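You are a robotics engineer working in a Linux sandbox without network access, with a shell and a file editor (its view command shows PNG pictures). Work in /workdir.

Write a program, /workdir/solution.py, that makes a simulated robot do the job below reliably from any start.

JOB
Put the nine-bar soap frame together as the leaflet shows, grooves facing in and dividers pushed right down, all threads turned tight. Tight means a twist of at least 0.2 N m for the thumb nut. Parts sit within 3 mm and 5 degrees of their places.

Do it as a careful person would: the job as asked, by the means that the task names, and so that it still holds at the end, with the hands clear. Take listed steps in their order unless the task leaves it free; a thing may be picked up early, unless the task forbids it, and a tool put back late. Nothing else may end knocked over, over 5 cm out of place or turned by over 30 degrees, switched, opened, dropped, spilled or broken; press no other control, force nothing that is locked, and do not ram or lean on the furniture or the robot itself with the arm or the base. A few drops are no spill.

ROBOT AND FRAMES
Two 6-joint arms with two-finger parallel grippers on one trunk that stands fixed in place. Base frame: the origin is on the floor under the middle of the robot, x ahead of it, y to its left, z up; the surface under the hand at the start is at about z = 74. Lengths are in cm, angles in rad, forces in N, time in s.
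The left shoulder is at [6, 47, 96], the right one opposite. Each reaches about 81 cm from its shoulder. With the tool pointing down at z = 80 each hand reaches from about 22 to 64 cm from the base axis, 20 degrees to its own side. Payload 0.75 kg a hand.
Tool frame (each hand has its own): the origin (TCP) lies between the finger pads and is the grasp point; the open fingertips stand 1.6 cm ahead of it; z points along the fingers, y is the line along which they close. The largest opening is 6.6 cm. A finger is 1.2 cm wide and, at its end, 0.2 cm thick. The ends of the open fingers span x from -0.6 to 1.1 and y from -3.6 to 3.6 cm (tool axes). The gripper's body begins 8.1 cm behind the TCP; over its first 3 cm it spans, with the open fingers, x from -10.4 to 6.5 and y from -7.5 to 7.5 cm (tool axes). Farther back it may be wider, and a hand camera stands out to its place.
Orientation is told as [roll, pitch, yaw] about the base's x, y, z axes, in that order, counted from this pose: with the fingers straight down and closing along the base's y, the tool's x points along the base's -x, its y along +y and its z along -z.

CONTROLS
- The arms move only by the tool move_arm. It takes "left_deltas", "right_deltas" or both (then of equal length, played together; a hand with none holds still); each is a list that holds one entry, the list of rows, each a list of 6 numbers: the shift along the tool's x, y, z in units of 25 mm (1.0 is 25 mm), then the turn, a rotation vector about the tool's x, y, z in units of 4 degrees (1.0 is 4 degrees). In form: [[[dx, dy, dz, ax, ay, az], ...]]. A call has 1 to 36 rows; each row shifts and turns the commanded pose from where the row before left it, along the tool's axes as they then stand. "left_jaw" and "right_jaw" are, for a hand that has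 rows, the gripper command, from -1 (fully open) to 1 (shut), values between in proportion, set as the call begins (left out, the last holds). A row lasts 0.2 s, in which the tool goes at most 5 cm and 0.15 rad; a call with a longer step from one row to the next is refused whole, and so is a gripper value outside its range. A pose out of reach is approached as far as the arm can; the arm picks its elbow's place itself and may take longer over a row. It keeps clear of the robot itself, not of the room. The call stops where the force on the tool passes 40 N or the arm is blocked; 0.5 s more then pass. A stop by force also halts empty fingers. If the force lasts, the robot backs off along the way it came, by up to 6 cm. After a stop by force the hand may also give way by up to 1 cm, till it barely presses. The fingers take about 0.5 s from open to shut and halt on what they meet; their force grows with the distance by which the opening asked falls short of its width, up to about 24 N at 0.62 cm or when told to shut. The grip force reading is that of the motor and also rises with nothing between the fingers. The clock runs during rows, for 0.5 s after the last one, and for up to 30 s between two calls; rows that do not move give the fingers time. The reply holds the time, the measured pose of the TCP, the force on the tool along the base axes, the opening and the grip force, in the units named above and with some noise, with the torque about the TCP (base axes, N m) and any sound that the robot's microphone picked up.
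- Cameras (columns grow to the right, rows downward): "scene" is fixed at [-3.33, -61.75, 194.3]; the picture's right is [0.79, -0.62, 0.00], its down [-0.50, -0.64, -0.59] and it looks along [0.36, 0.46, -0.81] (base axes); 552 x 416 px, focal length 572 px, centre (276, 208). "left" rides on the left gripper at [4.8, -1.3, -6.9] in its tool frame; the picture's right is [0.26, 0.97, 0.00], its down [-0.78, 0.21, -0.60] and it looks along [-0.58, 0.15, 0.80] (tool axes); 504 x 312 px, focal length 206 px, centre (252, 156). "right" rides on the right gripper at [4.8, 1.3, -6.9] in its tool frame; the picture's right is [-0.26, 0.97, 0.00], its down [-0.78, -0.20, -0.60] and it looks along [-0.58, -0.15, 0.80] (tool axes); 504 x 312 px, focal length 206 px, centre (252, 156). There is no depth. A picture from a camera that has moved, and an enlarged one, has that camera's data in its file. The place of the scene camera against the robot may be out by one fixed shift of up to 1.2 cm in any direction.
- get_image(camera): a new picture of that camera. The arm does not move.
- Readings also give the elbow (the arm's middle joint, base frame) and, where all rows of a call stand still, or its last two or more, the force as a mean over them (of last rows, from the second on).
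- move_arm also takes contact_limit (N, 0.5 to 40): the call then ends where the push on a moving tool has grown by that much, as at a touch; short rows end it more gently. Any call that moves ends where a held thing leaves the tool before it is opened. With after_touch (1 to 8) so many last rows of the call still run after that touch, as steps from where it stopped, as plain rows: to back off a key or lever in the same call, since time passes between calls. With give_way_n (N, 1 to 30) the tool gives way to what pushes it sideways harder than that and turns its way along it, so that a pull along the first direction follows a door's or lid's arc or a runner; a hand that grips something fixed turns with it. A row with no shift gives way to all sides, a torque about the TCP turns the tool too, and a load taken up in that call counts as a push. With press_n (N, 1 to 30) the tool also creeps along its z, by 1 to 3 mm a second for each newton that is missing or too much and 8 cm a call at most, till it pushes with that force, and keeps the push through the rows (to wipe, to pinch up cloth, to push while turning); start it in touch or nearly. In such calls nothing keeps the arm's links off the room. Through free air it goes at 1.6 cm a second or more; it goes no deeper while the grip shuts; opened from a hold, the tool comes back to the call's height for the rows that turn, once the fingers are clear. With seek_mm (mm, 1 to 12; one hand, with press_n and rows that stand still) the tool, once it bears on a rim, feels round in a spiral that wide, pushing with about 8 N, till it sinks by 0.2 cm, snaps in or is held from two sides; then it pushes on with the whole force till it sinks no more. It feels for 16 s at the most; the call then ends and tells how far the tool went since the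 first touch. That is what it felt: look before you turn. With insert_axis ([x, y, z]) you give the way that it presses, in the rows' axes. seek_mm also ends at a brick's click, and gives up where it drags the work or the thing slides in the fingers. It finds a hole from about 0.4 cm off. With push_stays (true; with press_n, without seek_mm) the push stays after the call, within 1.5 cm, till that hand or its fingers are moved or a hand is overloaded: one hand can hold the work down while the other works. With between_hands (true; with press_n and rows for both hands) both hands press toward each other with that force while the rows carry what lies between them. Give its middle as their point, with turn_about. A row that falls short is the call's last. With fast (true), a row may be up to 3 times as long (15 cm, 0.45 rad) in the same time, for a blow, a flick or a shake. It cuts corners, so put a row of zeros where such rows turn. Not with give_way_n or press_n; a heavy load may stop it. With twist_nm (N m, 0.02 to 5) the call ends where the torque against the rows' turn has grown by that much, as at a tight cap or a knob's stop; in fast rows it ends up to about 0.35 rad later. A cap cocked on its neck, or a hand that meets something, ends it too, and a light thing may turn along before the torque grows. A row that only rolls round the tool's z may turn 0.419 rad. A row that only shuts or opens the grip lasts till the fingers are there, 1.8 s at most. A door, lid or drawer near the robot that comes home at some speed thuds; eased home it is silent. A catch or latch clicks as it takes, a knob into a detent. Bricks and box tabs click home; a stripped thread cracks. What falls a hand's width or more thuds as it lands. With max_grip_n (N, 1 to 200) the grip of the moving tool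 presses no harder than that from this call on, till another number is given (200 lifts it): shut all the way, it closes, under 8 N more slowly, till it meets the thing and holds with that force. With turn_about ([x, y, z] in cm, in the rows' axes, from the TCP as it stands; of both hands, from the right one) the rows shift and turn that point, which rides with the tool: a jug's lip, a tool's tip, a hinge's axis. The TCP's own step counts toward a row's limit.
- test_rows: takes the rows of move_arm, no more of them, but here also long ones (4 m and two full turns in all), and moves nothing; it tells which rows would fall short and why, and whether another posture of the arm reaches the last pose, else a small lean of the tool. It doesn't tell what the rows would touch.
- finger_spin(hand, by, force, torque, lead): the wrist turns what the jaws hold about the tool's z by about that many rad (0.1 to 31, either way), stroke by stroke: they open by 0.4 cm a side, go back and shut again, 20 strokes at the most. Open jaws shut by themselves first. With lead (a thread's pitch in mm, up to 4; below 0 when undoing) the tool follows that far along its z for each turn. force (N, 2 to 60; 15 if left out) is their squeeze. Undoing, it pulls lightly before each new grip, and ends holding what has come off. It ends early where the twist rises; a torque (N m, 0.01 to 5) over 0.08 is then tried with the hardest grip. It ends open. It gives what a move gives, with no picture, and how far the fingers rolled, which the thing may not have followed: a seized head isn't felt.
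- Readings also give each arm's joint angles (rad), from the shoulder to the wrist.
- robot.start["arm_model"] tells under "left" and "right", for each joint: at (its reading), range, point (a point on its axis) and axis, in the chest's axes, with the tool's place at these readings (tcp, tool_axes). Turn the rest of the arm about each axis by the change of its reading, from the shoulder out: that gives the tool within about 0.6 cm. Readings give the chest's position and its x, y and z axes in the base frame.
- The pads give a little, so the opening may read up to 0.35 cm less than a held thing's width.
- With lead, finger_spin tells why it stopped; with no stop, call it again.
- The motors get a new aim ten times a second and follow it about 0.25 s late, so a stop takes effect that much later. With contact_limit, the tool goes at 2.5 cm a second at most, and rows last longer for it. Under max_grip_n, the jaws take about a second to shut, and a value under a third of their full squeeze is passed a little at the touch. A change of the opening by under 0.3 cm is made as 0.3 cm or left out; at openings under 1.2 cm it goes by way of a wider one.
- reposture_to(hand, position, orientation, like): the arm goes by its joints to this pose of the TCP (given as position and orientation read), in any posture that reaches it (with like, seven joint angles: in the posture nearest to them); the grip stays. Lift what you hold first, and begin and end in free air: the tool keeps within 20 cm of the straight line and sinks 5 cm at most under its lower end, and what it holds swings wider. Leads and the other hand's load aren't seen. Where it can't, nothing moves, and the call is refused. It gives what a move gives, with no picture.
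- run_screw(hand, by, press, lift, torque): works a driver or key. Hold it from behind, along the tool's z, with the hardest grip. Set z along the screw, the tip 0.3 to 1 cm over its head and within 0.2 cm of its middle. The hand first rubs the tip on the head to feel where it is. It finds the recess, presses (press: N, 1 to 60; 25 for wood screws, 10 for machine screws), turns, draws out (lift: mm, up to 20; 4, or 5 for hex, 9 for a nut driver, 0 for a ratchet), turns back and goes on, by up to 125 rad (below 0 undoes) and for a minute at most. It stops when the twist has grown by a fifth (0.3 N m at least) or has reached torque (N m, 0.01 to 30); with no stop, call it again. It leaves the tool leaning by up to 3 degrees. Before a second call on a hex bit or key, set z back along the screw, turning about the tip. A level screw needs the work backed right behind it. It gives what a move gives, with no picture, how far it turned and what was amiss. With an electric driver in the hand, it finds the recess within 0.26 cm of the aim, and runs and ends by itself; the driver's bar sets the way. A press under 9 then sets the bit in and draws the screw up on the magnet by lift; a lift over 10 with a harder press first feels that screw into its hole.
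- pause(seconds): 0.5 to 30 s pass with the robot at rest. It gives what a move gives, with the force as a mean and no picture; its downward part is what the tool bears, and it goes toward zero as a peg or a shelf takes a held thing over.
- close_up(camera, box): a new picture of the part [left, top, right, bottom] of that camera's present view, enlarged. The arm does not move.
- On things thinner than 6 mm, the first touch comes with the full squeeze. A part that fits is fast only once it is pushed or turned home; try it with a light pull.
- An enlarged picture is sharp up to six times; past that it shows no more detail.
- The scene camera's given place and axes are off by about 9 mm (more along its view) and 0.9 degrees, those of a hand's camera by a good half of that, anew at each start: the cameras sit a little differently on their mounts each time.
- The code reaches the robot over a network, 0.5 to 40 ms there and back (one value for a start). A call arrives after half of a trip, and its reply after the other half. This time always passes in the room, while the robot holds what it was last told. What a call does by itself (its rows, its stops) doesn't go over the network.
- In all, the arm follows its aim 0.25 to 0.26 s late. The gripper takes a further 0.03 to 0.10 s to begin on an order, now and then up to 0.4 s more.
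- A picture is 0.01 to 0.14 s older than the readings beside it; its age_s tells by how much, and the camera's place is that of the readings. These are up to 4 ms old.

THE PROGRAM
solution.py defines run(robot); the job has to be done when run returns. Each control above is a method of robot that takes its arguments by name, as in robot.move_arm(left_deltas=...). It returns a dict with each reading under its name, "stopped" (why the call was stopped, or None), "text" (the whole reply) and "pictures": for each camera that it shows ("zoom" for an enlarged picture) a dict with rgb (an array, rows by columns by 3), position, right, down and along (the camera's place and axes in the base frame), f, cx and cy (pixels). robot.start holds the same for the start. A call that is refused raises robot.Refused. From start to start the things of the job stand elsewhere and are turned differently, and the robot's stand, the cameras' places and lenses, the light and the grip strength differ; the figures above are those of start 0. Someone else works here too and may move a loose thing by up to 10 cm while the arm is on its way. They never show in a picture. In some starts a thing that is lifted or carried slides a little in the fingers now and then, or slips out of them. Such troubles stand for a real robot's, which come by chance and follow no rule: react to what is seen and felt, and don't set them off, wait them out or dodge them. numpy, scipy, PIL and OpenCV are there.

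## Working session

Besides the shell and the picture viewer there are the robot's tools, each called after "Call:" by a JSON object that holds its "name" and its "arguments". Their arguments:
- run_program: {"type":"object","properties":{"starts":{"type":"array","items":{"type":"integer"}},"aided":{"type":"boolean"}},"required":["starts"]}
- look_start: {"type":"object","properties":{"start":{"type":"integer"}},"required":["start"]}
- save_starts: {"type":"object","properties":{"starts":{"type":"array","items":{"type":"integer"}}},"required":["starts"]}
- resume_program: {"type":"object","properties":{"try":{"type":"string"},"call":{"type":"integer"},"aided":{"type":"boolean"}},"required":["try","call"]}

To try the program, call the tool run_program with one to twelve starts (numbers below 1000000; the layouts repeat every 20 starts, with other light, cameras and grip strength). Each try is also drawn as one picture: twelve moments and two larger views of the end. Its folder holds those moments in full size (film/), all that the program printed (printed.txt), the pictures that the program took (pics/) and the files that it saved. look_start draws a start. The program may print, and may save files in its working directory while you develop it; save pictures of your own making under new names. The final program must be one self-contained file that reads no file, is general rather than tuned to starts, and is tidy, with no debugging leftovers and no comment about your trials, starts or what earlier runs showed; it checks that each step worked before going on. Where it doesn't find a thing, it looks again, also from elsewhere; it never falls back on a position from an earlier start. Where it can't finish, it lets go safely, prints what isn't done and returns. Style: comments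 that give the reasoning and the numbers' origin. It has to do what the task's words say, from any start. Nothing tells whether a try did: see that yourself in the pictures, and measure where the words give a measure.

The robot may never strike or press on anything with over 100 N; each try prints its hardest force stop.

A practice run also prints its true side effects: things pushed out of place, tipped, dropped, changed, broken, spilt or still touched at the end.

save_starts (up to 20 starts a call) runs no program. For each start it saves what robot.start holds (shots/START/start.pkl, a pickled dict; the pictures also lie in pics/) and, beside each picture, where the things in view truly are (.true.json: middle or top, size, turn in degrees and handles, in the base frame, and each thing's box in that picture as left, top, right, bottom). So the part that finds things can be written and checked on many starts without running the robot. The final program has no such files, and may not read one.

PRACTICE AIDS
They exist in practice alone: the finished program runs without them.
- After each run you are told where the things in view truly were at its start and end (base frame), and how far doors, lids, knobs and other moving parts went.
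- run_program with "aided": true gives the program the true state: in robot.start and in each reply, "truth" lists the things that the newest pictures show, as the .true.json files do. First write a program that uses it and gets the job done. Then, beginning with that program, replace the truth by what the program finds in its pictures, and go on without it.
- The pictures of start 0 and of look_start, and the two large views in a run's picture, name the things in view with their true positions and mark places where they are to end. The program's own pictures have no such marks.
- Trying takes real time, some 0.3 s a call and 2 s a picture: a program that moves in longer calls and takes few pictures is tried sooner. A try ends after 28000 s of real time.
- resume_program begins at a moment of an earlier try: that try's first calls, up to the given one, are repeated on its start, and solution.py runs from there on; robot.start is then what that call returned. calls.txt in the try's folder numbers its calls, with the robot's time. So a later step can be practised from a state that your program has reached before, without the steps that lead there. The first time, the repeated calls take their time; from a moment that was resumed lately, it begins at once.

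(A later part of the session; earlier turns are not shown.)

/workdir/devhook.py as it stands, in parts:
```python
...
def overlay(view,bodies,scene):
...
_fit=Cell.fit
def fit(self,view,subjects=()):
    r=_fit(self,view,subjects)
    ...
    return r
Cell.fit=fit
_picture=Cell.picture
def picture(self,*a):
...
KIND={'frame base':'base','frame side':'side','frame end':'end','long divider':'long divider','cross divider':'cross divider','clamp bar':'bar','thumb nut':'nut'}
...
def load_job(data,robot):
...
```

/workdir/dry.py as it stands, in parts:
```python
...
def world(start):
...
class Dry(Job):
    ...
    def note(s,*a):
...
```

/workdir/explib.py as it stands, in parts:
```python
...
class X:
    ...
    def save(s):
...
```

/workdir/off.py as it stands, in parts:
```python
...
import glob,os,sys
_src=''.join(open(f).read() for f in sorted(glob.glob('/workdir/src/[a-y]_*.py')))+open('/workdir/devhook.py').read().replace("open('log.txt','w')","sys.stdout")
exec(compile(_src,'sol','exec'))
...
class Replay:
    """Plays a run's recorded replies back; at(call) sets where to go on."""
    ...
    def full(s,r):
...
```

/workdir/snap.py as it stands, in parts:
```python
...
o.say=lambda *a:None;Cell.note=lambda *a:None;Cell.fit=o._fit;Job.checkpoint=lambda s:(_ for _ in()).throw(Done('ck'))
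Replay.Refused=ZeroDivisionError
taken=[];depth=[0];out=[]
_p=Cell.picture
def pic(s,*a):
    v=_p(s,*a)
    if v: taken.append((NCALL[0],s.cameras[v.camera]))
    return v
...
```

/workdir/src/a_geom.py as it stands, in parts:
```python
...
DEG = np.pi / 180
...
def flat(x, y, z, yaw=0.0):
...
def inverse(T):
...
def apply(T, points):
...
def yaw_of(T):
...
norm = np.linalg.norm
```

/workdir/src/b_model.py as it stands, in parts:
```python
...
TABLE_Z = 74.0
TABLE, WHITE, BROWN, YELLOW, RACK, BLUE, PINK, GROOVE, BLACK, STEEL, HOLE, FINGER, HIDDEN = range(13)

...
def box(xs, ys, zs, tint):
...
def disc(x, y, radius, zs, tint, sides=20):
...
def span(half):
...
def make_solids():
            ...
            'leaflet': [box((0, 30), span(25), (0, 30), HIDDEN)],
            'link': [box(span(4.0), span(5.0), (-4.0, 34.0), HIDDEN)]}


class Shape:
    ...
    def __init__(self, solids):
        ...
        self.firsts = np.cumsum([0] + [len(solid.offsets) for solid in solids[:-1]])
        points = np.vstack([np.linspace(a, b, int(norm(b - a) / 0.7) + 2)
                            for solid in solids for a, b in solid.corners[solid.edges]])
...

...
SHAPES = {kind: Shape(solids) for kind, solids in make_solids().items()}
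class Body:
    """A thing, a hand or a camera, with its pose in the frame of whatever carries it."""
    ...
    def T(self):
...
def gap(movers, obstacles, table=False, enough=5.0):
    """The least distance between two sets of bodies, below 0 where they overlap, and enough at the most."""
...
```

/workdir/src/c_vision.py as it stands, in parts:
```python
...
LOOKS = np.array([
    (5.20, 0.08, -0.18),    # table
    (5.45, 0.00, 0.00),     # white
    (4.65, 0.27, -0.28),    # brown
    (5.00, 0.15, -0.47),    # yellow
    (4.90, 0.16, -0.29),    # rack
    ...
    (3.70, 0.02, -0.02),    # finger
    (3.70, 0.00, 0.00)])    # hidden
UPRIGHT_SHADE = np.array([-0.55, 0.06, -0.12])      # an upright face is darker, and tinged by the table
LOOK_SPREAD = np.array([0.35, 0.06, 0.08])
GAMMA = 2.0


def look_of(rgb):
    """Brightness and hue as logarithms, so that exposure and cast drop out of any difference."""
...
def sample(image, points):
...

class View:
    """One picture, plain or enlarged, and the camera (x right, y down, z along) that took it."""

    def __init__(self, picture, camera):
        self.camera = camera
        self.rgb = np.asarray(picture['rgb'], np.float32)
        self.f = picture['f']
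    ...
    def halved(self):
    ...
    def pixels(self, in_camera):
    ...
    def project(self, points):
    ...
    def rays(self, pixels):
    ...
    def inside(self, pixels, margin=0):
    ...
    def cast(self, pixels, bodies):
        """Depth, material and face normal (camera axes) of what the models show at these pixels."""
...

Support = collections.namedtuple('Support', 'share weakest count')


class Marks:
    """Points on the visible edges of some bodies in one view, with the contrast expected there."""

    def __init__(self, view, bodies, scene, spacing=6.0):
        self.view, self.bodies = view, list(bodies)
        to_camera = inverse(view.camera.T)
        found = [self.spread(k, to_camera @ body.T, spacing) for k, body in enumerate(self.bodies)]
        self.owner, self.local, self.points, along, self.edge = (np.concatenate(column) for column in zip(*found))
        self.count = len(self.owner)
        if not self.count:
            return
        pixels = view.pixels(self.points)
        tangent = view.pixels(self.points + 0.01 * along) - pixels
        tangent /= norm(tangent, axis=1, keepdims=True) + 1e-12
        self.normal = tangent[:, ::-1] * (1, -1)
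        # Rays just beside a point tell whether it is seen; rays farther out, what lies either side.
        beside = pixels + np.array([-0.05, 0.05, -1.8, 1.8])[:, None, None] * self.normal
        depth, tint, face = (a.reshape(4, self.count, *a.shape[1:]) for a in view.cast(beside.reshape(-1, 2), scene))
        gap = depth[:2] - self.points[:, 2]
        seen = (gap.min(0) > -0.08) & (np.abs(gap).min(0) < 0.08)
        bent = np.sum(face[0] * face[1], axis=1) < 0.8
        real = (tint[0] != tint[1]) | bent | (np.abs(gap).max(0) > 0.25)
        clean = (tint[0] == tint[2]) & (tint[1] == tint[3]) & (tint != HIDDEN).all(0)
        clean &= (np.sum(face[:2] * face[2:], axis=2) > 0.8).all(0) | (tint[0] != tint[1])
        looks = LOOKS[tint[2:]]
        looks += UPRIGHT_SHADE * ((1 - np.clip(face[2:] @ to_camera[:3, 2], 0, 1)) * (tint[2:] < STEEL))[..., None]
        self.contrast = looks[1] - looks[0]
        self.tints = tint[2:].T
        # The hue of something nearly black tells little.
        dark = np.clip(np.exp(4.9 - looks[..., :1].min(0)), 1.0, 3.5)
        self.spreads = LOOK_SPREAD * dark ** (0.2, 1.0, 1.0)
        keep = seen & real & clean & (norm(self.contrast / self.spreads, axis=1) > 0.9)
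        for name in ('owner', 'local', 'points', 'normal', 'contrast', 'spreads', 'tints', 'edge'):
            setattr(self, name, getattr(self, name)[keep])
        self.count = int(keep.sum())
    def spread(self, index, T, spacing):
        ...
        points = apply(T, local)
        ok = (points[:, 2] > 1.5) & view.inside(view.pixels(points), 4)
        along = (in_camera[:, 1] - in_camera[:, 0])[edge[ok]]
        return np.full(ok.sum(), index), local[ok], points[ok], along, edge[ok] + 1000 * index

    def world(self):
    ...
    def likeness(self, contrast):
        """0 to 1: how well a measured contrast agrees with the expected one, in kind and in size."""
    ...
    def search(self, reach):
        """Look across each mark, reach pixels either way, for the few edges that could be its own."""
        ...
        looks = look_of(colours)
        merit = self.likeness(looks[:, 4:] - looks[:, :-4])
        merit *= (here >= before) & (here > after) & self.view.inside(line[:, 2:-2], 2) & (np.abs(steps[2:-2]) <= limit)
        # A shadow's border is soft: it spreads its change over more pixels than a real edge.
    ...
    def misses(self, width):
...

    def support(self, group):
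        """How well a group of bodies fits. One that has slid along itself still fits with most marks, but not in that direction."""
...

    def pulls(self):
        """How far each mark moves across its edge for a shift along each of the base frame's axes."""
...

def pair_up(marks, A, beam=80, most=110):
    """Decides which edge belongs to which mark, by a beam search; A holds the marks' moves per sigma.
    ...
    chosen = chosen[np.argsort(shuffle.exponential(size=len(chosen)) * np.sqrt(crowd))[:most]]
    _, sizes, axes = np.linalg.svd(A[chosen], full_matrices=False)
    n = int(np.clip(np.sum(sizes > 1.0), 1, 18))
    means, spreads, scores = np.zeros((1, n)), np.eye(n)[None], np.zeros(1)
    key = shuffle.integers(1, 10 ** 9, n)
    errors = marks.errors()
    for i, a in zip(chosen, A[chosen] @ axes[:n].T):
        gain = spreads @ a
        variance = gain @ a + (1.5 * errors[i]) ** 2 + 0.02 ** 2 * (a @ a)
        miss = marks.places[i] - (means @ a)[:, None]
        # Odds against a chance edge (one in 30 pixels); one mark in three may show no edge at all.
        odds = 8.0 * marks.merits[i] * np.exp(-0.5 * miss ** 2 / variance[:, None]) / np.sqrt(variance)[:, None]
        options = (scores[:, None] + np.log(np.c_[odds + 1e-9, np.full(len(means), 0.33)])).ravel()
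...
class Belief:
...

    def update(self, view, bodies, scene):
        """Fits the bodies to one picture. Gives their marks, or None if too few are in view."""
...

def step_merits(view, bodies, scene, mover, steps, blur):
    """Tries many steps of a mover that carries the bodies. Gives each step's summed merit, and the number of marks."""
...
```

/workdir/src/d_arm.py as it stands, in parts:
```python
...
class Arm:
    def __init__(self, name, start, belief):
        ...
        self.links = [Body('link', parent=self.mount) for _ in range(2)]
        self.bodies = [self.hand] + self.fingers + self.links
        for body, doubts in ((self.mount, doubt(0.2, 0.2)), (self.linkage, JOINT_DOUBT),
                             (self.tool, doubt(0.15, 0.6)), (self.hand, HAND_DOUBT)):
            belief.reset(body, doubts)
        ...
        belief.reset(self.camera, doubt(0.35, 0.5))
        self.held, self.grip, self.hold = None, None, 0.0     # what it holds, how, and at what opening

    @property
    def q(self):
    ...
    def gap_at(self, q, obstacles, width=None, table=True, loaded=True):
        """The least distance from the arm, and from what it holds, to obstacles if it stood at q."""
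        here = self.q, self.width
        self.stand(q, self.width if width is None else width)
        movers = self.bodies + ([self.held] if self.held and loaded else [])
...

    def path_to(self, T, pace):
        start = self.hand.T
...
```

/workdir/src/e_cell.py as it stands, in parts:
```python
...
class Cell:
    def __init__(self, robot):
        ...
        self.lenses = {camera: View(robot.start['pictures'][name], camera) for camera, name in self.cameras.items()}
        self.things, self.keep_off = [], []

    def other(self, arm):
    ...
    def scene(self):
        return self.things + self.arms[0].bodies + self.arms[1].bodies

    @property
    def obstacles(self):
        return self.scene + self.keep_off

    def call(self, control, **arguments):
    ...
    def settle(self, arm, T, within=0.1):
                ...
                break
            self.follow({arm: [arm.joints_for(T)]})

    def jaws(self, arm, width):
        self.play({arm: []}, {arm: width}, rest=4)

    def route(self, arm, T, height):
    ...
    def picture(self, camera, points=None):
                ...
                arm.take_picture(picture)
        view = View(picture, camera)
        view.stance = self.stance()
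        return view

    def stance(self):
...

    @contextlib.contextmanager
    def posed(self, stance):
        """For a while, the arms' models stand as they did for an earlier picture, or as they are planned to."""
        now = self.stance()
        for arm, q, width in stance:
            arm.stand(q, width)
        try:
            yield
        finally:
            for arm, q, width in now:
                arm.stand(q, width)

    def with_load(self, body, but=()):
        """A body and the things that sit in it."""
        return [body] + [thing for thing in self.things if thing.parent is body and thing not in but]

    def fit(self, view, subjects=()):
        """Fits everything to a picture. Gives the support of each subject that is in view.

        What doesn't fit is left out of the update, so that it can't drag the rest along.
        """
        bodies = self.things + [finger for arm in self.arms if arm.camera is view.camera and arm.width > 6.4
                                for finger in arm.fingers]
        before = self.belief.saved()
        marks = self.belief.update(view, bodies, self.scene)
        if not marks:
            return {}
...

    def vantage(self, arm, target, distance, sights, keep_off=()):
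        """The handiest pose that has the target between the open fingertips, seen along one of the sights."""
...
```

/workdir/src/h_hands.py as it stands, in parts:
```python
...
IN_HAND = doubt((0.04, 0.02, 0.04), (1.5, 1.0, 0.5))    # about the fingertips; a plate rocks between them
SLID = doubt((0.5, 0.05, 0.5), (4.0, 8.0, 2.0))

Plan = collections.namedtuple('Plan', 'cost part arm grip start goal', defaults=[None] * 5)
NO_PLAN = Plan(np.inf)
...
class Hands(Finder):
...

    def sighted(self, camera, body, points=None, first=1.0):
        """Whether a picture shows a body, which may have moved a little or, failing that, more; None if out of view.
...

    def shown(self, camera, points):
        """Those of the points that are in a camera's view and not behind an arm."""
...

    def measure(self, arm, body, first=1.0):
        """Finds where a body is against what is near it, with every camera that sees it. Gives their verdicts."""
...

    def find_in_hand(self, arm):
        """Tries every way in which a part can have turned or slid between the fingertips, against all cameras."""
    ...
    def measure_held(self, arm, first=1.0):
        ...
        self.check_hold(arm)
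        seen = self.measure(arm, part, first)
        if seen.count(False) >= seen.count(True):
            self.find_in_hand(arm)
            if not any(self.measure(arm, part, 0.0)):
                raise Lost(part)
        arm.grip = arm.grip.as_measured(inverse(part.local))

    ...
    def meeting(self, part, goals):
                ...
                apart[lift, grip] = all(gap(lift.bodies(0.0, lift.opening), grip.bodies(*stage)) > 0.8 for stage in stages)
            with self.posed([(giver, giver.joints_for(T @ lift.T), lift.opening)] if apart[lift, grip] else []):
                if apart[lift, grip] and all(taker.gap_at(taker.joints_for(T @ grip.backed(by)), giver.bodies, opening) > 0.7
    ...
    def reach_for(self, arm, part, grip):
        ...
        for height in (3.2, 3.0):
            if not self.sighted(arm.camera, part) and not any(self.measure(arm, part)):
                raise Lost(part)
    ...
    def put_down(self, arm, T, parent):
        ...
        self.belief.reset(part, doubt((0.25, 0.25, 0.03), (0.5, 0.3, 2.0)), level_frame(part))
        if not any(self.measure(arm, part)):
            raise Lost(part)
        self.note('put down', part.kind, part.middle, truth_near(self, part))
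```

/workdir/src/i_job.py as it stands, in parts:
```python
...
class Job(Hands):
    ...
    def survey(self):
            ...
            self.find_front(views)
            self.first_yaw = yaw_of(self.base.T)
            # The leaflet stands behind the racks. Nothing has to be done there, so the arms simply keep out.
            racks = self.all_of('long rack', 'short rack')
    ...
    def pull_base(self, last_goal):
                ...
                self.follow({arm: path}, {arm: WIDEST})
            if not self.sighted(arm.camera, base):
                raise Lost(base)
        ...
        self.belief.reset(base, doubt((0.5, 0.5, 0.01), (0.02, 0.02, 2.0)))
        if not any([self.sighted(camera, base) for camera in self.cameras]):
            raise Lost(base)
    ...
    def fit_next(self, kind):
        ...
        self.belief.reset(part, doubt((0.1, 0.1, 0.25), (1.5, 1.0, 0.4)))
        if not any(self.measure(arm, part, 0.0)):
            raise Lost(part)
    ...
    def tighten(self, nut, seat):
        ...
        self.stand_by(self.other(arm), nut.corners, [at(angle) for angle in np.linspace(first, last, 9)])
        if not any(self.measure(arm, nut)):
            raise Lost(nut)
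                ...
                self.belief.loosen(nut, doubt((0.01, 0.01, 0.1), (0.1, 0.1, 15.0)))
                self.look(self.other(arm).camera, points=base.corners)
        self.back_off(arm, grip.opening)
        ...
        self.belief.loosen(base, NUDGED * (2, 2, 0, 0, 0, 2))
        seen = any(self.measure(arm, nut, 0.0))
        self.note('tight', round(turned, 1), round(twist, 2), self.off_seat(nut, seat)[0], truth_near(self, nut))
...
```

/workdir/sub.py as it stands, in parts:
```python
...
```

```bash
cd /workdir && cat > sn.py <<'E'
# helpers for snapshots
from off import *
import off
RP={}
def snaps(*runs):
    return [e for r in runs for e in pickle.load(open(f'/workdir/snaps/{r}.pkl','rb'))]
def restore(e):
    r=RP.setdefault(e['run'],None) or RP.__setitem__(e['run'],Replay(e['run'])) or RP[e['run']]
    j=load_job(e['state'],None);views=[]
    if hasattr(off,'upgrade'): off.upgrade(j)
    for n,name in e['views']:
        p=list(r.full(r.log[n][3])['pictures'].values())[0];cam=[c for c,k in j.cameras.items() if k==name][0]
        for a in j.arms:
            if a.camera is cam: a.take_picture(p)
        v=View(p,cam);v.stance=j.stance();v.n=n;views.append(v)
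    return j,views,j.things[e['body']]
E
cat > /tmp/p.py <<'E'
from sn import *
Cell.fit=off._fit;Cell.note=lambda *a:None
rows=[]
for e in snaps('028_start60','028_start68')[::2]:
    if e['res']=='lost base' or not np.all([x is not False and x is not np.False_ for x in np.atleast_1d(e['res']).tolist()]): continue
    j,views,b=restore(e)
    j.belief.loosen(b,j.slack_of(b)[0],frame=j.slack_of(b)[2]);j.belief.loosen(j.base,j.slack_of(j.base)[0])
    for v in views: j.fit(v,[b])
    for v in views:
        m=Marks(v,j.things,j.scene)
        if m.count<50: continue
        m.search(3*m.errors()+2);h=m.hits()
        if h.mean()<.55: continue
        px=v.project(m.world());tan=m.normal[:,::-1]*(-1,1)
        col=lambda o:look_of(sum(sample(v.rgb,(px+o*m.normal+k*tan)[None]) for k in(-1.3,0,1.3))[0]/3)
        a,c=col(-2),col(2)
        side=px[None]+np.array([-1.8,1.8])[:,None,None]*m.normal
        d,t,f=v.cast(side.reshape(-1,2),j.scene);W=apply(v.camera.T,v.rays(side.reshape(-1,2))*d[:,None])
        t=np.where((t==TABLE)&(W[:,0]<j.front),13,t).reshape(2,-1);up=(f@inverse(v.camera.T)[:3,2]).reshape(2,-1)>.7
        rows.append(np.c_[t.T,up.T,h,m.contrast,a,c,np.full(m.count,v.f/np.median(m.points[:,2]))])
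np.save('/tmp/rows.npy',np.vstack(rows))
E
cat > /tmp/q.py <<'E'
import numpy as np
np.set_printoptions(suppress=True,precision=2,linewidth=200)
R=np.load('/tmp/rows.npy');N='table white brown yellow rack blue pink groove black steel hole finger hidden void'.split()
k0,k1=R[:,0]*2+R[:,2],R[:,1]*2+R[:,3];sw=k0>k1
A,B=np.where(sw,k1,k0),np.where(sw,k0,k1);s=np.where(sw,-1,1)[:,None];exp=R[:,5:8]*s;mea=(R[:,11:14]-R[:,8:11])*s
out=[]
for a,b in set(zip(A,B)):
    m=(A==a)&(B==b)
    if m.sum()>len(R)*.008: out.append((m.sum(),a,b,m))
nm=lambda k:N[int(k//2)]+('^' if k%2 else '|')
for n,a,b,m in sorted(out,key=lambda o:-o[0]):
    q=np.percentile(mea[m],(10,50,90),axis=0)
    print(f'{nm(a):8}{nm(b):8}{n:6} hit {R[m,4].mean():.2f} exp',np.median(exp[m],0),'L',q[:,0],'rg',q[:,1],'bg',q[:,2])
E
export OPENBLAS_NUM_THREADS=1; python3 - < /tmp/p.py && python3 /tmp/q.py
```

```text
yellow| yellow^   7313 hit 0.69 exp [ 0.55 -0.06  0.12] L [0.01 0.46 0.96] rg [-0.11 -0.04  0.06] bg [-0.31  0.05  0.24]
brown|  brown^    7111 hit 0.74 exp [ 0.55 -0.06  0.12] L [-0.33  0.33  0.69] rg [-0.12 -0.05  0.1 ] bg [-0.1   0.1   0.23]
blue|   blue^     5147 hit 0.89 exp [ 0.55 -0.06  0.12] L [0.08 0.61 0.95] rg [-0.24 -0.1   0.03] bg [-0.03  0.02  0.16]
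white^  yellow|   4009 hit 0.68 exp [-1.    0.21 -0.59] L [-1.14 -0.56  0.14] rg [0.03 0.1  0.18] bg [-0.46 -0.2  -0.05]
yellow| groove|   3738 hit 0.85 exp [-0.7   0.04 -0.08] L [-1.26 -0.81 -0.  ] rg [-0.05  0.06  0.17] bg [-0.45 -0.17  0.16]
white|  white^    3599 hit 0.78 exp [ 0.55 -0.06  0.12] L [0.14 0.31 0.71] rg [-0.07 -0.04 -0.01] bg [0.02 0.06 0.12]
white^  brown|    3488 hit 0.90 exp [-1.35  0.33 -0.4 ] L [-1.29 -0.89 -0.18] rg [0.07 0.21 0.33] bg [-0.38 -0.2  -0.06]
table^  rack^     2664 hit 0.87 exp [-0.3   0.08 -0.11] L [-0.21 -0.08  0.11] rg [0.02 0.07 0.1 ] bg [-0.14 -0.1  -0.02]
brown|  yellow|   2500 hit 0.81 exp [ 0.35 -0.12 -0.19] L [-0.32  0.01  0.43] rg [-0.14 -0.07 -0.01] bg [-0.23 -0.13  0.02]
table^  white^    2196 hit 0.96 exp [ 0.25 -0.08  0.18] L [0.1  0.25 0.41] rg [-0.11 -0.09 -0.06] bg [0.15 0.18 0.22]
table^  rack|     2191 hit 0.96 exp [-0.85  0.14 -0.23] L [-0.8  -0.57 -0.2 ] rg [0.09 0.15 0.19] bg [-0.31 -0.23 -0.14]
pink|   pink^     2108 hit 0.59 exp [ 0.55 -0.06  0.12] L [0.19 0.52 0.94] rg [-0.22  0.08  0.32] bg [-0.06  0.09  0.33]
rack|   rack^     2057 hit 0.99 exp [ 0.55 -0.06  0.12] L [0.35 0.59 0.83] rg [-0.14 -0.09 -0.01] bg [0.02 0.18 0.25]
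white^  yellow^   1935 hit 0.98 exp [-0.45  0.15 -0.47] L [-0.51 -0.23  0.19] rg [0.09 0.14 0.18] bg [-0.5  -0.46 -0.34]
table^  brown^    1856 hit 0.98 exp [-0.55  0.19 -0.1 ] L [-0.86 -0.59 -0.31] rg [0.1  0.19 0.24] bg [-0.18 -0.12 -0.02]
white^  blue|     1736 hit 0.65 exp [-1.   -0.21  0.07] L [-0.74 -0.38  0.04] rg [-0.28 -0.08 -0.02] bg [0.02 0.09 0.24]
table^  yellow^   1724 hit 0.98 exp [-0.2   0.07 -0.29] L [-0.52 -0.22 -0.01] rg [0.03 0.07 0.11] bg [-0.34 -0.28 -0.19]
brown^  steel|    1514 hit 0.79 exp [ 0.25 -0.27  0.28] L [-0.2   0.41  1.03] rg [-0.32 -0.27 -0.17] bg [0.18 0.3  0.37]
brown|  yellow^   1505 hit 0.90 exp [ 0.9  -0.18 -0.07] L [0.5  1.18 1.52] rg [-0.24 -0.18 -0.09] bg [-0.13  0.1   0.34]
yellow| blue^     1419 hit 0.98 exp [ 0.55 -0.48  0.78] L [0.28 0.95 1.23] rg [-0.6  -0.51 -0.37] bg [0.35 0.51 0.7 ]
black|  black^    1322 hit 0.64 exp [ 0.55 -0.06  0.12] L [-0.39  0.18  0.68] rg [-0.17 -0.08 -0.02] bg [0.03 0.12 0.26]
white^  void^     1306 hit 0.72 exp [-0.25  0.08 -0.18] L [-1.18 -0.83 -0.28] rg [0.01 0.08 0.15] bg [-0.25 -0.15 -0.02]
brown^  rack^     1118 hit 0.91 exp [ 0.25 -0.11 -0.01] L [-0.14  0.27  0.65] rg [-0.16 -0.11 -0.06] bg [-0.05  0.01  0.09]
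white^  blue^     1064 hit 0.98 exp [-0.45 -0.27  0.19] L [-0.61 -0.11  0.32] rg [-0.41 -0.32 -0.26] bg [0.22 0.26 0.29]
black^  hole^     1054 hit 0.94 exp [-0.9   0.22 -0.23] L [-1.62 -1.16 -0.38] rg [-0.03  0.03  0.15] bg [-0.16 -0.01  0.04]
blue|   pink^      906 hit 0.99 exp [0.6  0.76 0.07] L [0.67 1.02 1.19] rg [0.31 0.48 0.69] bg [-0.08 -0.02  0.05]
table^  brown|     905 hit 0.95 exp [-1.1   0.25 -0.22] L [-1.29 -0.9  -0.29] rg [0.07 0.19 0.29] bg [-0.34 -0.18 -0.03]
yellow^ blue|      784 hit 0.97 exp [-0.54 -0.36  0.54] L [-1.14 -0.89 -0.49] rg [-0.41 -0.32 -0.18] bg [0.49 0.62 0.69]
rack^   blue|      772 hit 0.91 exp [-0.45 -0.37  0.36] L [-0.71 -0.26  0.11] rg [-0.32 -0.1  -0.04] bg [0.11 0.21 0.45]
brown^  void^      759 hit 0.86 exp [ 0.55 -0.19  0.1 ] L [-0.56 -0.05  0.52] rg [-0.28 -0.22 -0.13] bg [0.05 0.2  0.27]
brown^  hole^      731 hit 0.89 exp [-1.25 -0.07  0.08] L [-1.77 -1.19 -0.24] rg [-0.16  0.17  0.38] bg [-0.45 -0.17  0.22]
table^  black^     726 hit 0.99 exp [-0.9  -0.1   0.21] L [-1.37 -1.02 -0.58] rg [-0.09 -0.05  0.05] bg [0.07 0.17 0.22]
```

```bash
cd /workdir && python3 - <<'E'
from sub import *
# ---- models
sub('b',"STEEL, HOLE, FINGER, HIDDEN = range(13)","STEEL, HOLE, FINGER, VOID, HIDDEN = range(14)")
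sub('b',"""            'link': [box(span(4.0), span(5.0), (-4.0, 34.0), HIDDEN)]}""","""            'link': [box(span(4.0), span(5.0), (-4.0, 34.0), HIDDEN)],
            'turret': [disc(0, 0, 8.0, (-12.0, 4.0), HIDDEN, 8)],
            'platform': [box((-10, 18.2), span(61), (70, 84), VOID)],
            'floor': [box((-150, 0), span(150), (-1, 0.001), VOID)]}""")
sub('b',"""        points = np.vstack([np.linspace(a, b, int(norm(b - a) / 0.7) + 2)""","""        points = np.vstack([np.linspace(a, b, min(int(norm(b - a) / 0.7) + 2, 60))""")
# ---- vision
sub('c',"""    (3.70, 0.00, 0.00)])    # hidden""","""    (4.30, 0.04, -0.08),    # void: the floor and the robot's platform, of any brightness
    (3.70, 0.00, 0.00)])    # hidden""")
sub('c','''class View:
    """One picture, plain or enlarged, and the camera (x right, y down, z along) that took it."""

    def __init__(self, picture, camera):
        self.camera = camera
''','''@contextlib.contextmanager
def posed(stance):
    """For a while, the arms' models stand as they did for an earlier picture, or as they are planned to."""
    now = [(arm, arm.q, arm.width) for arm, _, _ in stance]
    for arm, q, width in stance:
        arm.stand(q, width)
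    try:
        yield
    finally:
        for arm, q, width in now:
            arm.stand(q, width)


def in_turn(views):
    """Goes through pictures, or their marks, with the arms' models standing as they did for each."""
    for view in views:
        with posed(view.stance):
            yield view


class View:
    """One picture, plain or enlarged, and the camera (x right, y down, z along) that took it."""

    def __init__(self, picture, camera, stance=()):
        self.camera, self.stance = camera, stance
''')
sub('c',"""Support = collections.namedtuple('Support', 'share weakest count')


""","")
sub('c',"""        self.view, self.bodies = view, list(bodies)
        to_camera = inverse(view.camera.T)
""","""        self.view, self.stance, self.bodies = view, view.stance, list(bodies)
        to_camera = inverse(view.camera.T)
""")
sub('c',"""        self.contrast = looks[1] - looks[0]
        self.tints = tint[2:].T
        # The hue of something nearly black tells little.
        dark = np.clip(np.exp(4.9 - looks[..., :1].min(0)), 1.0, 3.5)
        self.spreads = LOOK_SPREAD * dark ** (0.2, 1.0, 1.0)
        keep = seen & real & clean & (norm(self.contrast / self.spreads, axis=1) > 0.9)
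        for name in ('owner', 'local', 'points', 'normal', 'contrast', 'spreads', 'tints', 'edge'):
""","""        self.contrast, self.crease = looks[1] - looks[0], tint[2] == tint[3]
        # Where an upright face meets something else, each tinges the other, and the step in hue is smaller.
        self.contrast[:, 1:] *= 1 - TINGE * upright.max(0)[:, None] * ~self.crease[:, None]
        # The hue of something nearly black tells little.
        dark = np.clip(np.exp(4.9 - looks[..., :1].min(0)), 1.0, 3.5)
        self.spreads = LOOK_SPREAD * dark ** (0.2, 1.0, 1.0)
        self.spreads[(tint[2:] == VOID).any(0), 0] *= 3
        keep = seen & real & clean & (norm(self.contrast / self.spreads, axis=1) > 0.9)
        for name in ('owner', 'local', 'points', 'normal', 'contrast', 'spreads', 'crease', 'edge'):
""")
sub('c',"""        looks = LOOKS[tint[2:]]
        looks += UPRIGHT_SHADE * ((1 - np.clip(face[2:] @ to_camera[:3, 2], 0, 1)) * (tint[2:] < STEEL))[..., None]
""","""        upright = (1 - np.clip(face[2:] @ to_camera[:3, 2], 0, 1)) * (tint[2:] < STEEL)
        looks = LOOKS[tint[2:]] + UPRIGHT_SHADE * upright[..., None]
""")
sub('c',"""        ok = (points[:, 2] > 1.5) & view.inside(view.pixels(points), 4)
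""","""        ok = (points[:, 2] > 1.5) & view.inside(view.pixels(points), 4)
        # The fingers' model is true only as their own hand's camera sees them.
        ok &= solids[0].tint != FINGER or self.bodies[index].parent is view.camera.parent
""")
sub('c',"GAMMA = 2.0\n","GAMMA = 2.0\nTINGE = 0.3\nREVERSED = 0.5\n")
sub('c',"""        merit = self.likeness(looks[:, 4:] - looks[:, :-4])
""","""        contrast = looks[:, 4:] - looks[:, :-4]
        merit = self.likeness(contrast)
        # Light from the white base can make an upright face brighter than the top.
        merit = np.maximum(merit, REVERSED * self.crease[:, None] * self.likeness(-contrast))
""")
swap('c',"    def support(self, group):","    def pulls(self):","")
swap('c',"def pair_up(marks, A","    _, sizes, axes =",'''Support = collections.namedtuple('Support', 'share weakest count')


def support(marked, group):
    """How well a group of bodies fits. One that has slid along itself still fits with most marks, but not in that direction."""
    hits, pulls = [np.zeros(0)], [np.zeros((0, 3))]
    for marks in marked:
        own = np.isin(marks.owner, [k for k, body in enumerate(marks.bodies) if body in group])
        hits, pulls = hits + [marks.hit[own]], pulls + [marks.pull[own] @ group[0].T[:3, :3]]
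    hits, pulls = np.concatenate(hits), np.concatenate(pulls)
    weights = np.minimum(4 * pulls ** 2 / np.sum(pulls ** 2, axis=1, keepdims=True), 1)
    return Support(hits.sum() / max(len(hits), 1), np.min((hits @ weights + 3) / (weights.sum(0) + 4)), len(hits))


def pair_up(marked, A, beam=80):
    """Decides which edge belongs to which mark, by a beam search; A holds the marks' moves per sigma.

    Each guess takes the marks in turn, pairs them with an edge or with none, and narrows its estimate.
    """
    places, merits, errors, crowd = (np.concatenate(column) for column in zip(*(
        (marks.places, marks.merits, marks.errors(), np.bincount(marks.owner)[marks.owner] * np.bincount(marks.edge)[marks.edge])
        for marks in marked)))
    chosen = np.flatnonzero(merits[:, 0] > 0.1)
    if len(chosen) < 4:
        return np.zeros(A.shape[1])
    shuffle = np.random.default_rng(0)
    chosen = chosen[np.argsort(shuffle.exponential(size=len(chosen)) * np.sqrt(crowd[chosen]))[:60 + 50 * len(marked)]]
''')
sub('c',"""    errors = marks.errors()
    for i, a in zip(chosen""","""    for i, a in zip(chosen""")
sub('c',"miss = marks.places[i] -","miss = places[i] -")
sub('c',"odds = 8.0 * marks.merits[i]","odds = 8.0 * merits[i]")
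swap('c',"    def update(self, view, bodies, scene):","def step_merits",'''    def update(self, views, bodies, scene):
        """Fits the bodies to some pictures at once. Gives the marks of each picture that shows any."""
        states, P = self.saved()
        root = np.linalg.cholesky(P + 1e-12 * np.eye(len(P)))
        scales, marked, moves = {}, [], []
        for view in in_turn(views if bodies else ()):
            marks, coarse, scale = Marks(view, bodies, scene), view, 1
            reach = np.percentile(3 * norm(marks.slopes(self.bodies) @ root, axis=1), 80) if marks.count >= 6 else 0
            while reach > 36 * scale and scale < 4:
                coarse, scale = coarse.halved(), 2 * scale
            marks = Marks(coarse, bodies, scene, 4.0) if scale > 1 else marks
            if reach and marks.count:
                moves.append(marks.slopes(self.bodies) @ root)
                marks.search(np.clip(3.3 * norm(moves[-1], axis=1) + 2, 3, 45))
                scales[view], marked = scale, marked + [marks]
        if not marked:
            return []
        sigmas = pair_up(marked, np.vstack(moves))
        self.step_from(states, root @ sigmas)
        # Then least squares, with a window round each mark that narrows from round to round.
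        for rounds in (((2.0, 2.0), (1.0, 1.5)), ((2.5, 0), (2.0, 0), (2.0, 0))):
            marked = [Marks(view, bodies, scene) for view in in_turn(scales)]
            marked = [marks for marks in marked if marks.count]
            for marks in in_turn(marked):
                marks.search(np.maximum(1.5 * np.dot(rounds[0], (1, scales[marks.view])), 3 * marks.errors()))
            for window in rounds:
                H, pull = np.eye(len(P)), 0.0
                for marks in in_turn(marked):
                    width, errors = np.dot(window, (1, scales[marks.view])), marks.errors()
                    miss, trust = marks.misses(width * np.maximum(errors, 0.5))
                    A = marks.slopes(self.bodies) @ root
                    # An edge tells two things, where its two ends are, however many marks it bears.
                    weight = trust / (0.5 ** 2 + errors ** 2 * np.maximum(np.bincount(marks.edge, trust)[marks.edge] / 2, 1))
                    H, pull = H + A.T @ (A * weight[:, None]), pull + A.T @ (weight * (miss + A @ sigmas))
                sigmas = np.linalg.solve(H, pull + 0 * sigmas)
                self.step_from(states, root @ sigmas)
        self.P = root @ np.linalg.solve(H, root.T)
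        for marks in in_turn(marked):
            marks.hit, marks.pull = marks.hits(), marks.pulls()
        return marked


''')
# ---- arm
sub('d',"""        self.bodies = [self.hand] + self.fingers + self.links
""","""        self.bodies = [self.hand] + self.fingers + self.links
        self.turret = Body('turret', self.shoulder)
""")
swap('d',"        here = self.q, self.width\n","    def path_to",'''        with posed([(self, q, self.width if width is None else width)]):
            movers = [self.hand] + self.fingers + ([self.held] if self.held and loaded else [])
            obstacles = [body for body in obstacles if body not in movers + self.links]
            least = gap(self.links, [body for body in obstacles if body is not self.turret], table)
            return gap(movers, obstacles, table, least)

''')
sub('d',"        self.held, self.grip, self.hold = None, None, 0.0     # what it holds, how, and at what opening\n",
"""        self.held, self.grip, self.hold = None, None, 0.0     # what it holds, how, and at what opening
        self.goal, self.failures = None, []                   # the hand pose now worked at, and those that went wrong
""")
# ---- cell
sub('e',"        self.things, self.keep_off = [], []\n","""        self.things, self.keep_off, self.backdrop = [], [], []
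        self.trunk = [Body('platform')] + [arm.turret for arm in self.arms]
""")
sub('e',"""        return self.things + self.arms[0].bodies + self.arms[1].bodies

    @property
    def obstacles(self):
        return self.scene + self.keep_off
""","""        return self.things + self.arms[0].bodies + self.arms[1].bodies + self.trunk + self.backdrop

    @property
    def obstacles(self):
        return [body for body in self.scene if body not in self.backdrop] + self.keep_off
""")
sub('e',"""        view = View(picture, camera)
        view.stance = self.stance()
        return view
""","""        return View(picture, camera, self.stance())
""")
swap('e',"    @contextlib.contextmanager\n    def posed","    def with_load","")
swap('e',"    def fit(self, view, subjects=()):","    def vantage",'''    def fit(self, views, subjects=()):
        """Fits everything to some pictures. Gives the support of each subject that is in view.

        What doesn't fit is left out of the update, so that it can't drag the rest along.
        """
        bodies = self.things + [finger for arm in self.arms for finger in arm.fingers if any(
            view.camera is arm.camera and view.stance[self.arms.index(arm)][2] > 6.4 for view in views)]
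        before = self.belief.saved()
        marked = self.belief.update(views, bodies, self.scene)
        groups = {body: self.with_load(body, subjects) for body in bodies}
        supports = {body: support(marked, group) for body, group in groups.items()}
        misfits = [body for body, own in supports.items() if own.count and own.share < FITTING]
        if any(body in subjects or supports[body].count > 30 for body in misfits):
            self.belief.restore(before)
            strays = [thing for body in misfits for thing in groups[body]]
            self.belief.update(views, [body for body in bodies if body not in strays], self.scene)
        return {body: supports[body] for body in subjects if supports[body].count >= 12}

''')
sub('e',"""                break
            self.follow({arm: [arm.joints_for(T)]})
""","""                break
            self.follow({arm: [arm.joints_for(T)]})
        if norm(miss[:2]) > 0.5 or abs(miss[2]) > 1.0:
            raise Trouble(f'the {arm.name} hand stays {norm(miss[:3]):.1f} cm short of {np.round(T[:3, 3])}')
""")
import re,glob
for f in glob.glob('src/*.py'):
    s=open(f).read();open(f,'w').write(s.replace('self.posed(','posed('))
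# ---- hands
swap('h',"    def sighted(self, camera","    def shown",'''    def judge(self, views, body, first=1.0):
        """Whether pictures show a body, which may have moved a little or, failing that, more; None if out of view.

        The base is checked in the same way each time, since all the work is aimed by it.
        """
        base, before = self.base, self.belief.saved()

        def attempt(slacks):
            self.belief.restore(before)
            for thing, slack in slacks.items():
                self.belief.loosen(thing, slack, frame=self.slack_of(thing)[2])
            return self.fit(views, list(slacks)), slacks, self.belief.saved()

        def worth(seen):
            return sum(own.share + own.weakest for own in seen.values())

        seen, slacks, state = attempt({thing: first * self.slack_of(thing)[0] for thing in (base, body)})
        for thing in list(slacks):
            if thing in seen and min(seen[thing][:2]) < DOUBTFUL and (thing is body or seen[thing].count > 60):
                wider = attempt(slacks | {thing: self.slack_of(thing)[1]})
                if wider[0].keys() == seen.keys() and worth(wider[0]) > worth(seen) + 0.15:
                    self.note('wider', thing, np.array(seen[thing]), np.array(wider[0][thing]))
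                    seen, slacks, state = wider
        self.belief.restore(state if body not in seen or seen[body].share >= FITTING else before)
        self.note('judged', {thing: np.array(own) for thing, own in seen.items()})
        if body is not base and base in seen and seen[base].count > 150 and seen[base].share < 0.4:
            raise Lost(base)
        return seen[body].share >= FITTING if body in seen else None

''')
swap('h',"    def measure(self, arm, body","    def find_in_hand",'''    def pictures_of(self, body):
        """A close picture of a body and what lies round and under it, from every camera that sees it."""
        own, views = body.shape.points, []
        points = apply(body.T, np.vstack([own, own + np.sign(own - body.shape.middle) * (1.5, 1.0, 0) - 3.0 * Z]))
        for camera in self.cameras:
            shown = self.shown(camera, points)
            views += filter(None, [self.picture(camera, shown)] if len(shown) > 0.05 * len(points) else [])
        for view in views:
            view.stance = self.stance()
        return views

    def measure(self, body, first=1.0):
        """Finds where a body is against what is near it. Gives whether it was seen."""
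        return self.judge(self.pictures_of(body), body, first)

''')
sub('h',"""        seen = self.measure(arm, part, first)
        if seen.count(False) >= seen.count(True):
            self.find_in_hand(arm)
            if not any(self.measure(arm, part, 0.0)):
                raise Lost(part)
""","""        if not self.measure(part, first):
            self.find_in_hand(arm)
            if not self.measure(part, 0.0):
                raise Lost(part)
""")
sub('h',"SLID = doubt((0.5, 0.05, 0.5), (4.0, 8.0, 2.0))\n","SLID = doubt((0.5, 0.05, 0.5), (4.0, 8.0, 2.0))\nDOUBTFUL = 0.62     # with less support than this, a wider search is worth trying\n")
sub('h',"if not self.sighted(arm.camera, part) and not any(self.measure(arm, part)):","if not self.judge([self.picture(arm.camera)], part) and not self.measure(part):")
sub('h',"        if not any(self.measure(arm, part)):\n            raise Lost(part)\n        self.note('put","        if not self.measure(part):\n            raise Lost(part)\n        self.note('put")
sub('i',"if not self.sighted(arm.camera, base):","if not self.judge([self.picture(arm.camera)], base) and not self.measure(base):")
sub('i',"if not any([self.sighted(camera, base) for camera in self.cameras]):","if not self.measure(base):")
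sub('i',"if not any(self.measure(arm, part, 0.0)):","if not self.measure(part, 0.0):")
sub('i',"if not any(self.measure(arm, nut)):","if not self.measure(nut):")
sub('i',"seen = any(self.measure(arm, nut, 0.0))","seen = self.measure(nut, 0.0)")
sub('i',"self.look(self.other(arm).camera, points=base.corners)","self.fit(list(filter(None, [self.picture(self.other(arm).camera, base.corners)])))")
sub('i',"""            self.first_yaw = yaw_of(self.base.T)
""","""            self.first_yaw, self.backdrop = yaw_of(self.base.T), [Body('floor', flat(self.front, 0, TABLE_Z))]
""")
# dev
swap('devhook.py',"def fit(self,view,subjects=()):","Cell.fit=fit",'''def fit(self,views,subjects=()):
    r=_fit(self,views,subjects)
    for view in in_turn(views):
        im=overlay(view,self.things,self.scene)
        cv2.putText(im,f'{getattr(view,"n",0)} {self.cameras[view.camera]} '+' '.join(f'{b.kind}:{v[0]:.2f}/{v[1]:.2f}/{v[2]}' for b,v in r.items()),(5,22),0,.75,(255,255,0),2)
        n=getattr(view,'n',NCALL[0]);cv2.imwrite(f'o{n:04d}.jpg',im[...,::-1],[1,80])
    return r
''')
open('off.py','a').write('''Replay.Refused=ZeroDivisionError
def upgrade(j):
    if not hasattr(j,'trunk'):
        for a in j.arms: a.turret=Body('turret',a.shoulder);a.goal=None;a.failures=[]
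        j.trunk=[Body('platform')]+[a.turret for a in j.arms];j.backdrop=[Body('floor',flat(j.front,0,74))]
''')
E
cat /tmp/snap.txt; cat > ev.py <<'E'
# ev.py [NAME=value ...] [-v] [-kSTEP] [runs]: the joint judge on saved snapshots, against truth
from sn import *
Cell.fit=off._fit;notes=[];Cell.note=lambda s,*a:notes.append(a)
def truth_pose(e,kind,near):
    ts=[t for t in e['truth'] if KIND.get(t['name'])==kind]
    return min(ts,key=lambda t:norm(near-t['centre'])) if ts else None
def err(e,T,B,shape):
    m=apply(T,shape.middle);t=truth_pose(e,e['kind'],m);tb=truth_pose(e,'base',m)
    if not t or not tb or e['kind']=='base' or norm(m-tb['centre'])>20: return None
    d=(m-apply(B,SHAPES['base'].middle))-(np.array(t['centre'])-tb['centre'])
    tilt=np.arccos(min(abs(T[2,2]),1))/DEG-min(t['tilt'],180-t['tilt'])
    return np.r_[d@flat(0,0,0,yaw_of(T))[:3,:3],tilt]
if __name__=='__main__':
    step=1;runs=[]
    for a in sys.argv[1:]:
        if '=' in a: exec(a,vars(off))
        elif a[:2]=='-k': step=int(a[2:])
        elif a[0]!='-': runs.append('028_start'+a)
    rows=[];t0=time.time()
    for e in [e for e in snaps(*runs) if e['how']=='measure'][::step]:
        j,views,b=restore(e);notes.clear()
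        for v in views: v.stance=j.stance()
        try: res=j.judge(views,b,e['first'])
        except Lost: res='LOSTBASE'
        seen=[n for n in notes if n[0]=='judged'][0][1];sb,sB=(seen.get(x,np.full(3,np.nan)) for x in(b,j.base))
        new,old=err(e,b.T,j.base.T,b.shape),err(e,e['T'],e['base'],b.shape)
        bad=new is not None and (np.abs(new[:3]).max()>.3 or abs(new[3])>3)
        if new is not None: rows.append(np.r_[new,old,sb[:2],sB[:2],res is not True and res is not np.True_,len(notes)>1])
        if '-v' in sys.argv and (bad or res=='LOSTBASE' or not res): print(e['run'][-2:],e['n'],e['kind'],e['caller'][:9],res,sb,sB,'new',new,'old',old,'wider'*(len(notes)>1))
    R=np.array(rows);A=np.abs(R)
    print(len(R),f'{time.time()-t0:.0f}s','new rms',np.sqrt(np.mean(np.minimum(A[:,:4],(.5,.5,.5,5))**2,0)),'>0.3:',(A[:,:3].max(1)>.3).sum(),'old',np.sqrt(np.mean(np.minimum(A[:,4:8],(.5,.5,.5,5))**2,0)),(A[:,4:7].max(1)>.3).sum(),'unseen',R[:,12].sum(),'wider',R[:,13].sum(),'share 5/50%',np.nanpercentile(R[:,8:12],(5,50),axis=0).T.ravel())
E
export OPENBLAS_NUM_THREADS=1; python3 ev.py -v 63 | cut -c1-200
```

```text
028_start63 119 252: asked get_image, recorded move_arm
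028_start63 35
028_start68 211 487: asked move_arm, recorded pause
028_start68 82
028_start60 132
028_start65 126
63 153 side measure_h True [  0.67   0.48 259.  ] [  0.77   0.72 309.  ] new [-0.27 -0.34  0.25  7.15] old [ 0.22 -0.14  0.39  4.41] 
63 158 side measure_h True [  0.79   0.79 276.  ] [  0.77   0.71 313.  ] new [-0.03 -0.18  0.13  6.27] old [ 0.02 -0.12  0.16  4.76] 
63 164 side measure_h True [  0.74   0.61 280.  ] [  0.77   0.7  313.  ] new [ 0.01 -0.26  0.17  6.23] old [-0.02 -0.16  0.33  5.04] 
14 10s new rms [0.1  0.13 0.13 2.52] >0.3: 1 old [0.14 0.1  0.21 2.75] 4 unseen 0.0 wider 1.0 share 5/50% [0.71 0.84 0.56 0.79 0.7  0.77 0.59 0.7 ]
```

```bash
cd /workdir && export OPENBLAS_NUM_THREADS=1; python3 ev.py -v 60 68 65 | cut -c1-180; cat /tmp/snap.txt | tail -2
```

```text
60 437 cross divider fit_next False [  0.55   0.55 301.  ] [   0.8     0.76 3023.  ] new [ 0.12 -0.15  0.04 -0.78] old [ 0.01 -0.09  0.08 -0.58] wider
028_start65 126
028_start72 124Traceback (most recent call last):
  File "/workdir/ev.py", line 23, in <module>
    try: res=j.judge(views,b,e['first'])
             ~~~~~~~^^^^^^^^^^^^^^^^^^^^
  File "sol", line 1665, in judge
  File "sol", line 1660, in attempt
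  File "sol", line 1183, in fit
  File "sol", line 709, in update
  File "sol", line 617, in pair_up
    u, s, vh = gufunc(a, signature=signature)
               ~~~~~~^^^^^^^^^^^^^^^^^^^^^^^^
    raise LinAlgError("SVD did not converge")
numpy.linalg.LinAlgError: SVD did not converge
```

```bash
cd /workdir && python3 - <<'E'
from sub import *
sub('c',"""    _, sizes, axes = np.linalg.svd(A[chosen], full_matrices=False)
""","""    squares, axes = np.linalg.eigh(A[chosen].T @ A[chosen])
    sizes, axes = np.sqrt(np.abs(squares[::-1])), axes.T[::-1]
""")
E
export OPENBLAS_NUM_THREADS=1; python3 ev.py -v 60 68 65 72 | cut -c1-180
```

```text
60 437 cross divider fit_next False [  0.55   0.55 301.  ] [   0.8     0.76 3023.  ] new [ 0.12 -0.15  0.04 -0.78] old [ 0.01 -0.09  0.08 -0.58] wider
68 180 end measure_h True [  0.61   0.36 661.  ] [  0.83   0.78 572.  ] new [-0.07  0.03  0.52  0.58] old [-0.01 -0.01  0.12  0.44] wider
68 428 end reach_for True [  0.74   0.13 250.  ] [  0.91   0.89 449.  ] new [-8.62  7.92  0.42  1.18] old [-8.73  7.94  0.42  1.46] 
68 440 end reach_for True [  0.74   0.61 353.  ] [  0.93   0.9  439.  ] new [ 9.71 -8.18  0.13  1.6 ] old [ 9.66 -8.19  0.1   1.34] wider
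68 446 end reach_for True [  0.92   0.86 192.  ] [  0.91   0.88 691.  ] new [ 9.72 -8.13  0.07  0.23] old [ 9.72 -8.16  0.09  0.78] 
68 457 end measure_h True [  0.69   0.12 147.  ] [  0.64   0.55 422.  ] new [-0.17  0.18  7.69  2.84] old [-0.28  0.15  7.69  2.79] 
68 466 end measure_h True [  0.68   0.11 149.  ] [  0.65   0.56 401.  ] new [-0.1  -0.03  7.39  1.91] old [-0.12 -0.06  7.39  1.86] 
68 475 end measure_h True [  0.69   0.11 148.  ] [  0.66   0.56 406.  ] new [-0.25 -0.01  7.45  1.8 ] old [-0.27 -0.06  7.45  1.86] 
68 484 end measure_h True [  0.67   0.14 147.  ] [  0.62   0.52 417.  ] new [-0.27 -0.01  7.56  1.75] old [-0.3  -0.04  7.57  1.71] 
65 197 end measure_h True [  0.67   0.55 380.  ] [  0.78   0.77 717.  ] new [-0.57  0.08 -0.63 -8.36] old [ -0.93  -0.02  -1.   -12.43] wider
65 201 end measure_h False [  0.25   0.24 312.  ] [  0.74   0.69 733.  ] new [ -1.    -0.04  -0.91 -12.1 ] old [-0.02 -0.03  0.16 -0.22] 
65 205 end measure_h True [  0.75   0.6  334.  ] [  0.8   0.8 684. ] new [0.4  0.01 0.   3.14] old [ 0.16  0.09 -0.23  1.76] wider
72 154 side measure_h True [  0.73   0.68 276.  ] [  0.93   0.91 487.  ] new [ 0.34 -0.12  0.12  1.44] old [ 0.08 -0.11  0.89  2.44] wider
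72 161 side measure_h True [  0.71   0.43 267.  ] [  0.94   0.93 460.  ] new [ 0.4  -0.07  0.12  1.05] old [ 0.11 -0.06  0.88  0.16] wider
72 166 side measure_h True [  0.71   0.63 270.  ] [  0.94   0.93 449.  ] new [ 0.33 -0.09  0.08  2.01] old [ 0.26 -0.06  0.35 -0.4 ] 
72 556 nut reach_for False [  0.     0.01 300.  ] [ 1.    0.75 20.  ] new None old None 
310 404s new rms [0.11 0.08 0.13 0.78] >0.3: 14 old [0.13 0.08 0.16 1.04] 28 unseen 2.0 wider 22.0 share 5/50% [0.7  0.85 0.57 0.8  0.71 0.83 0.66 0.8 ]
```

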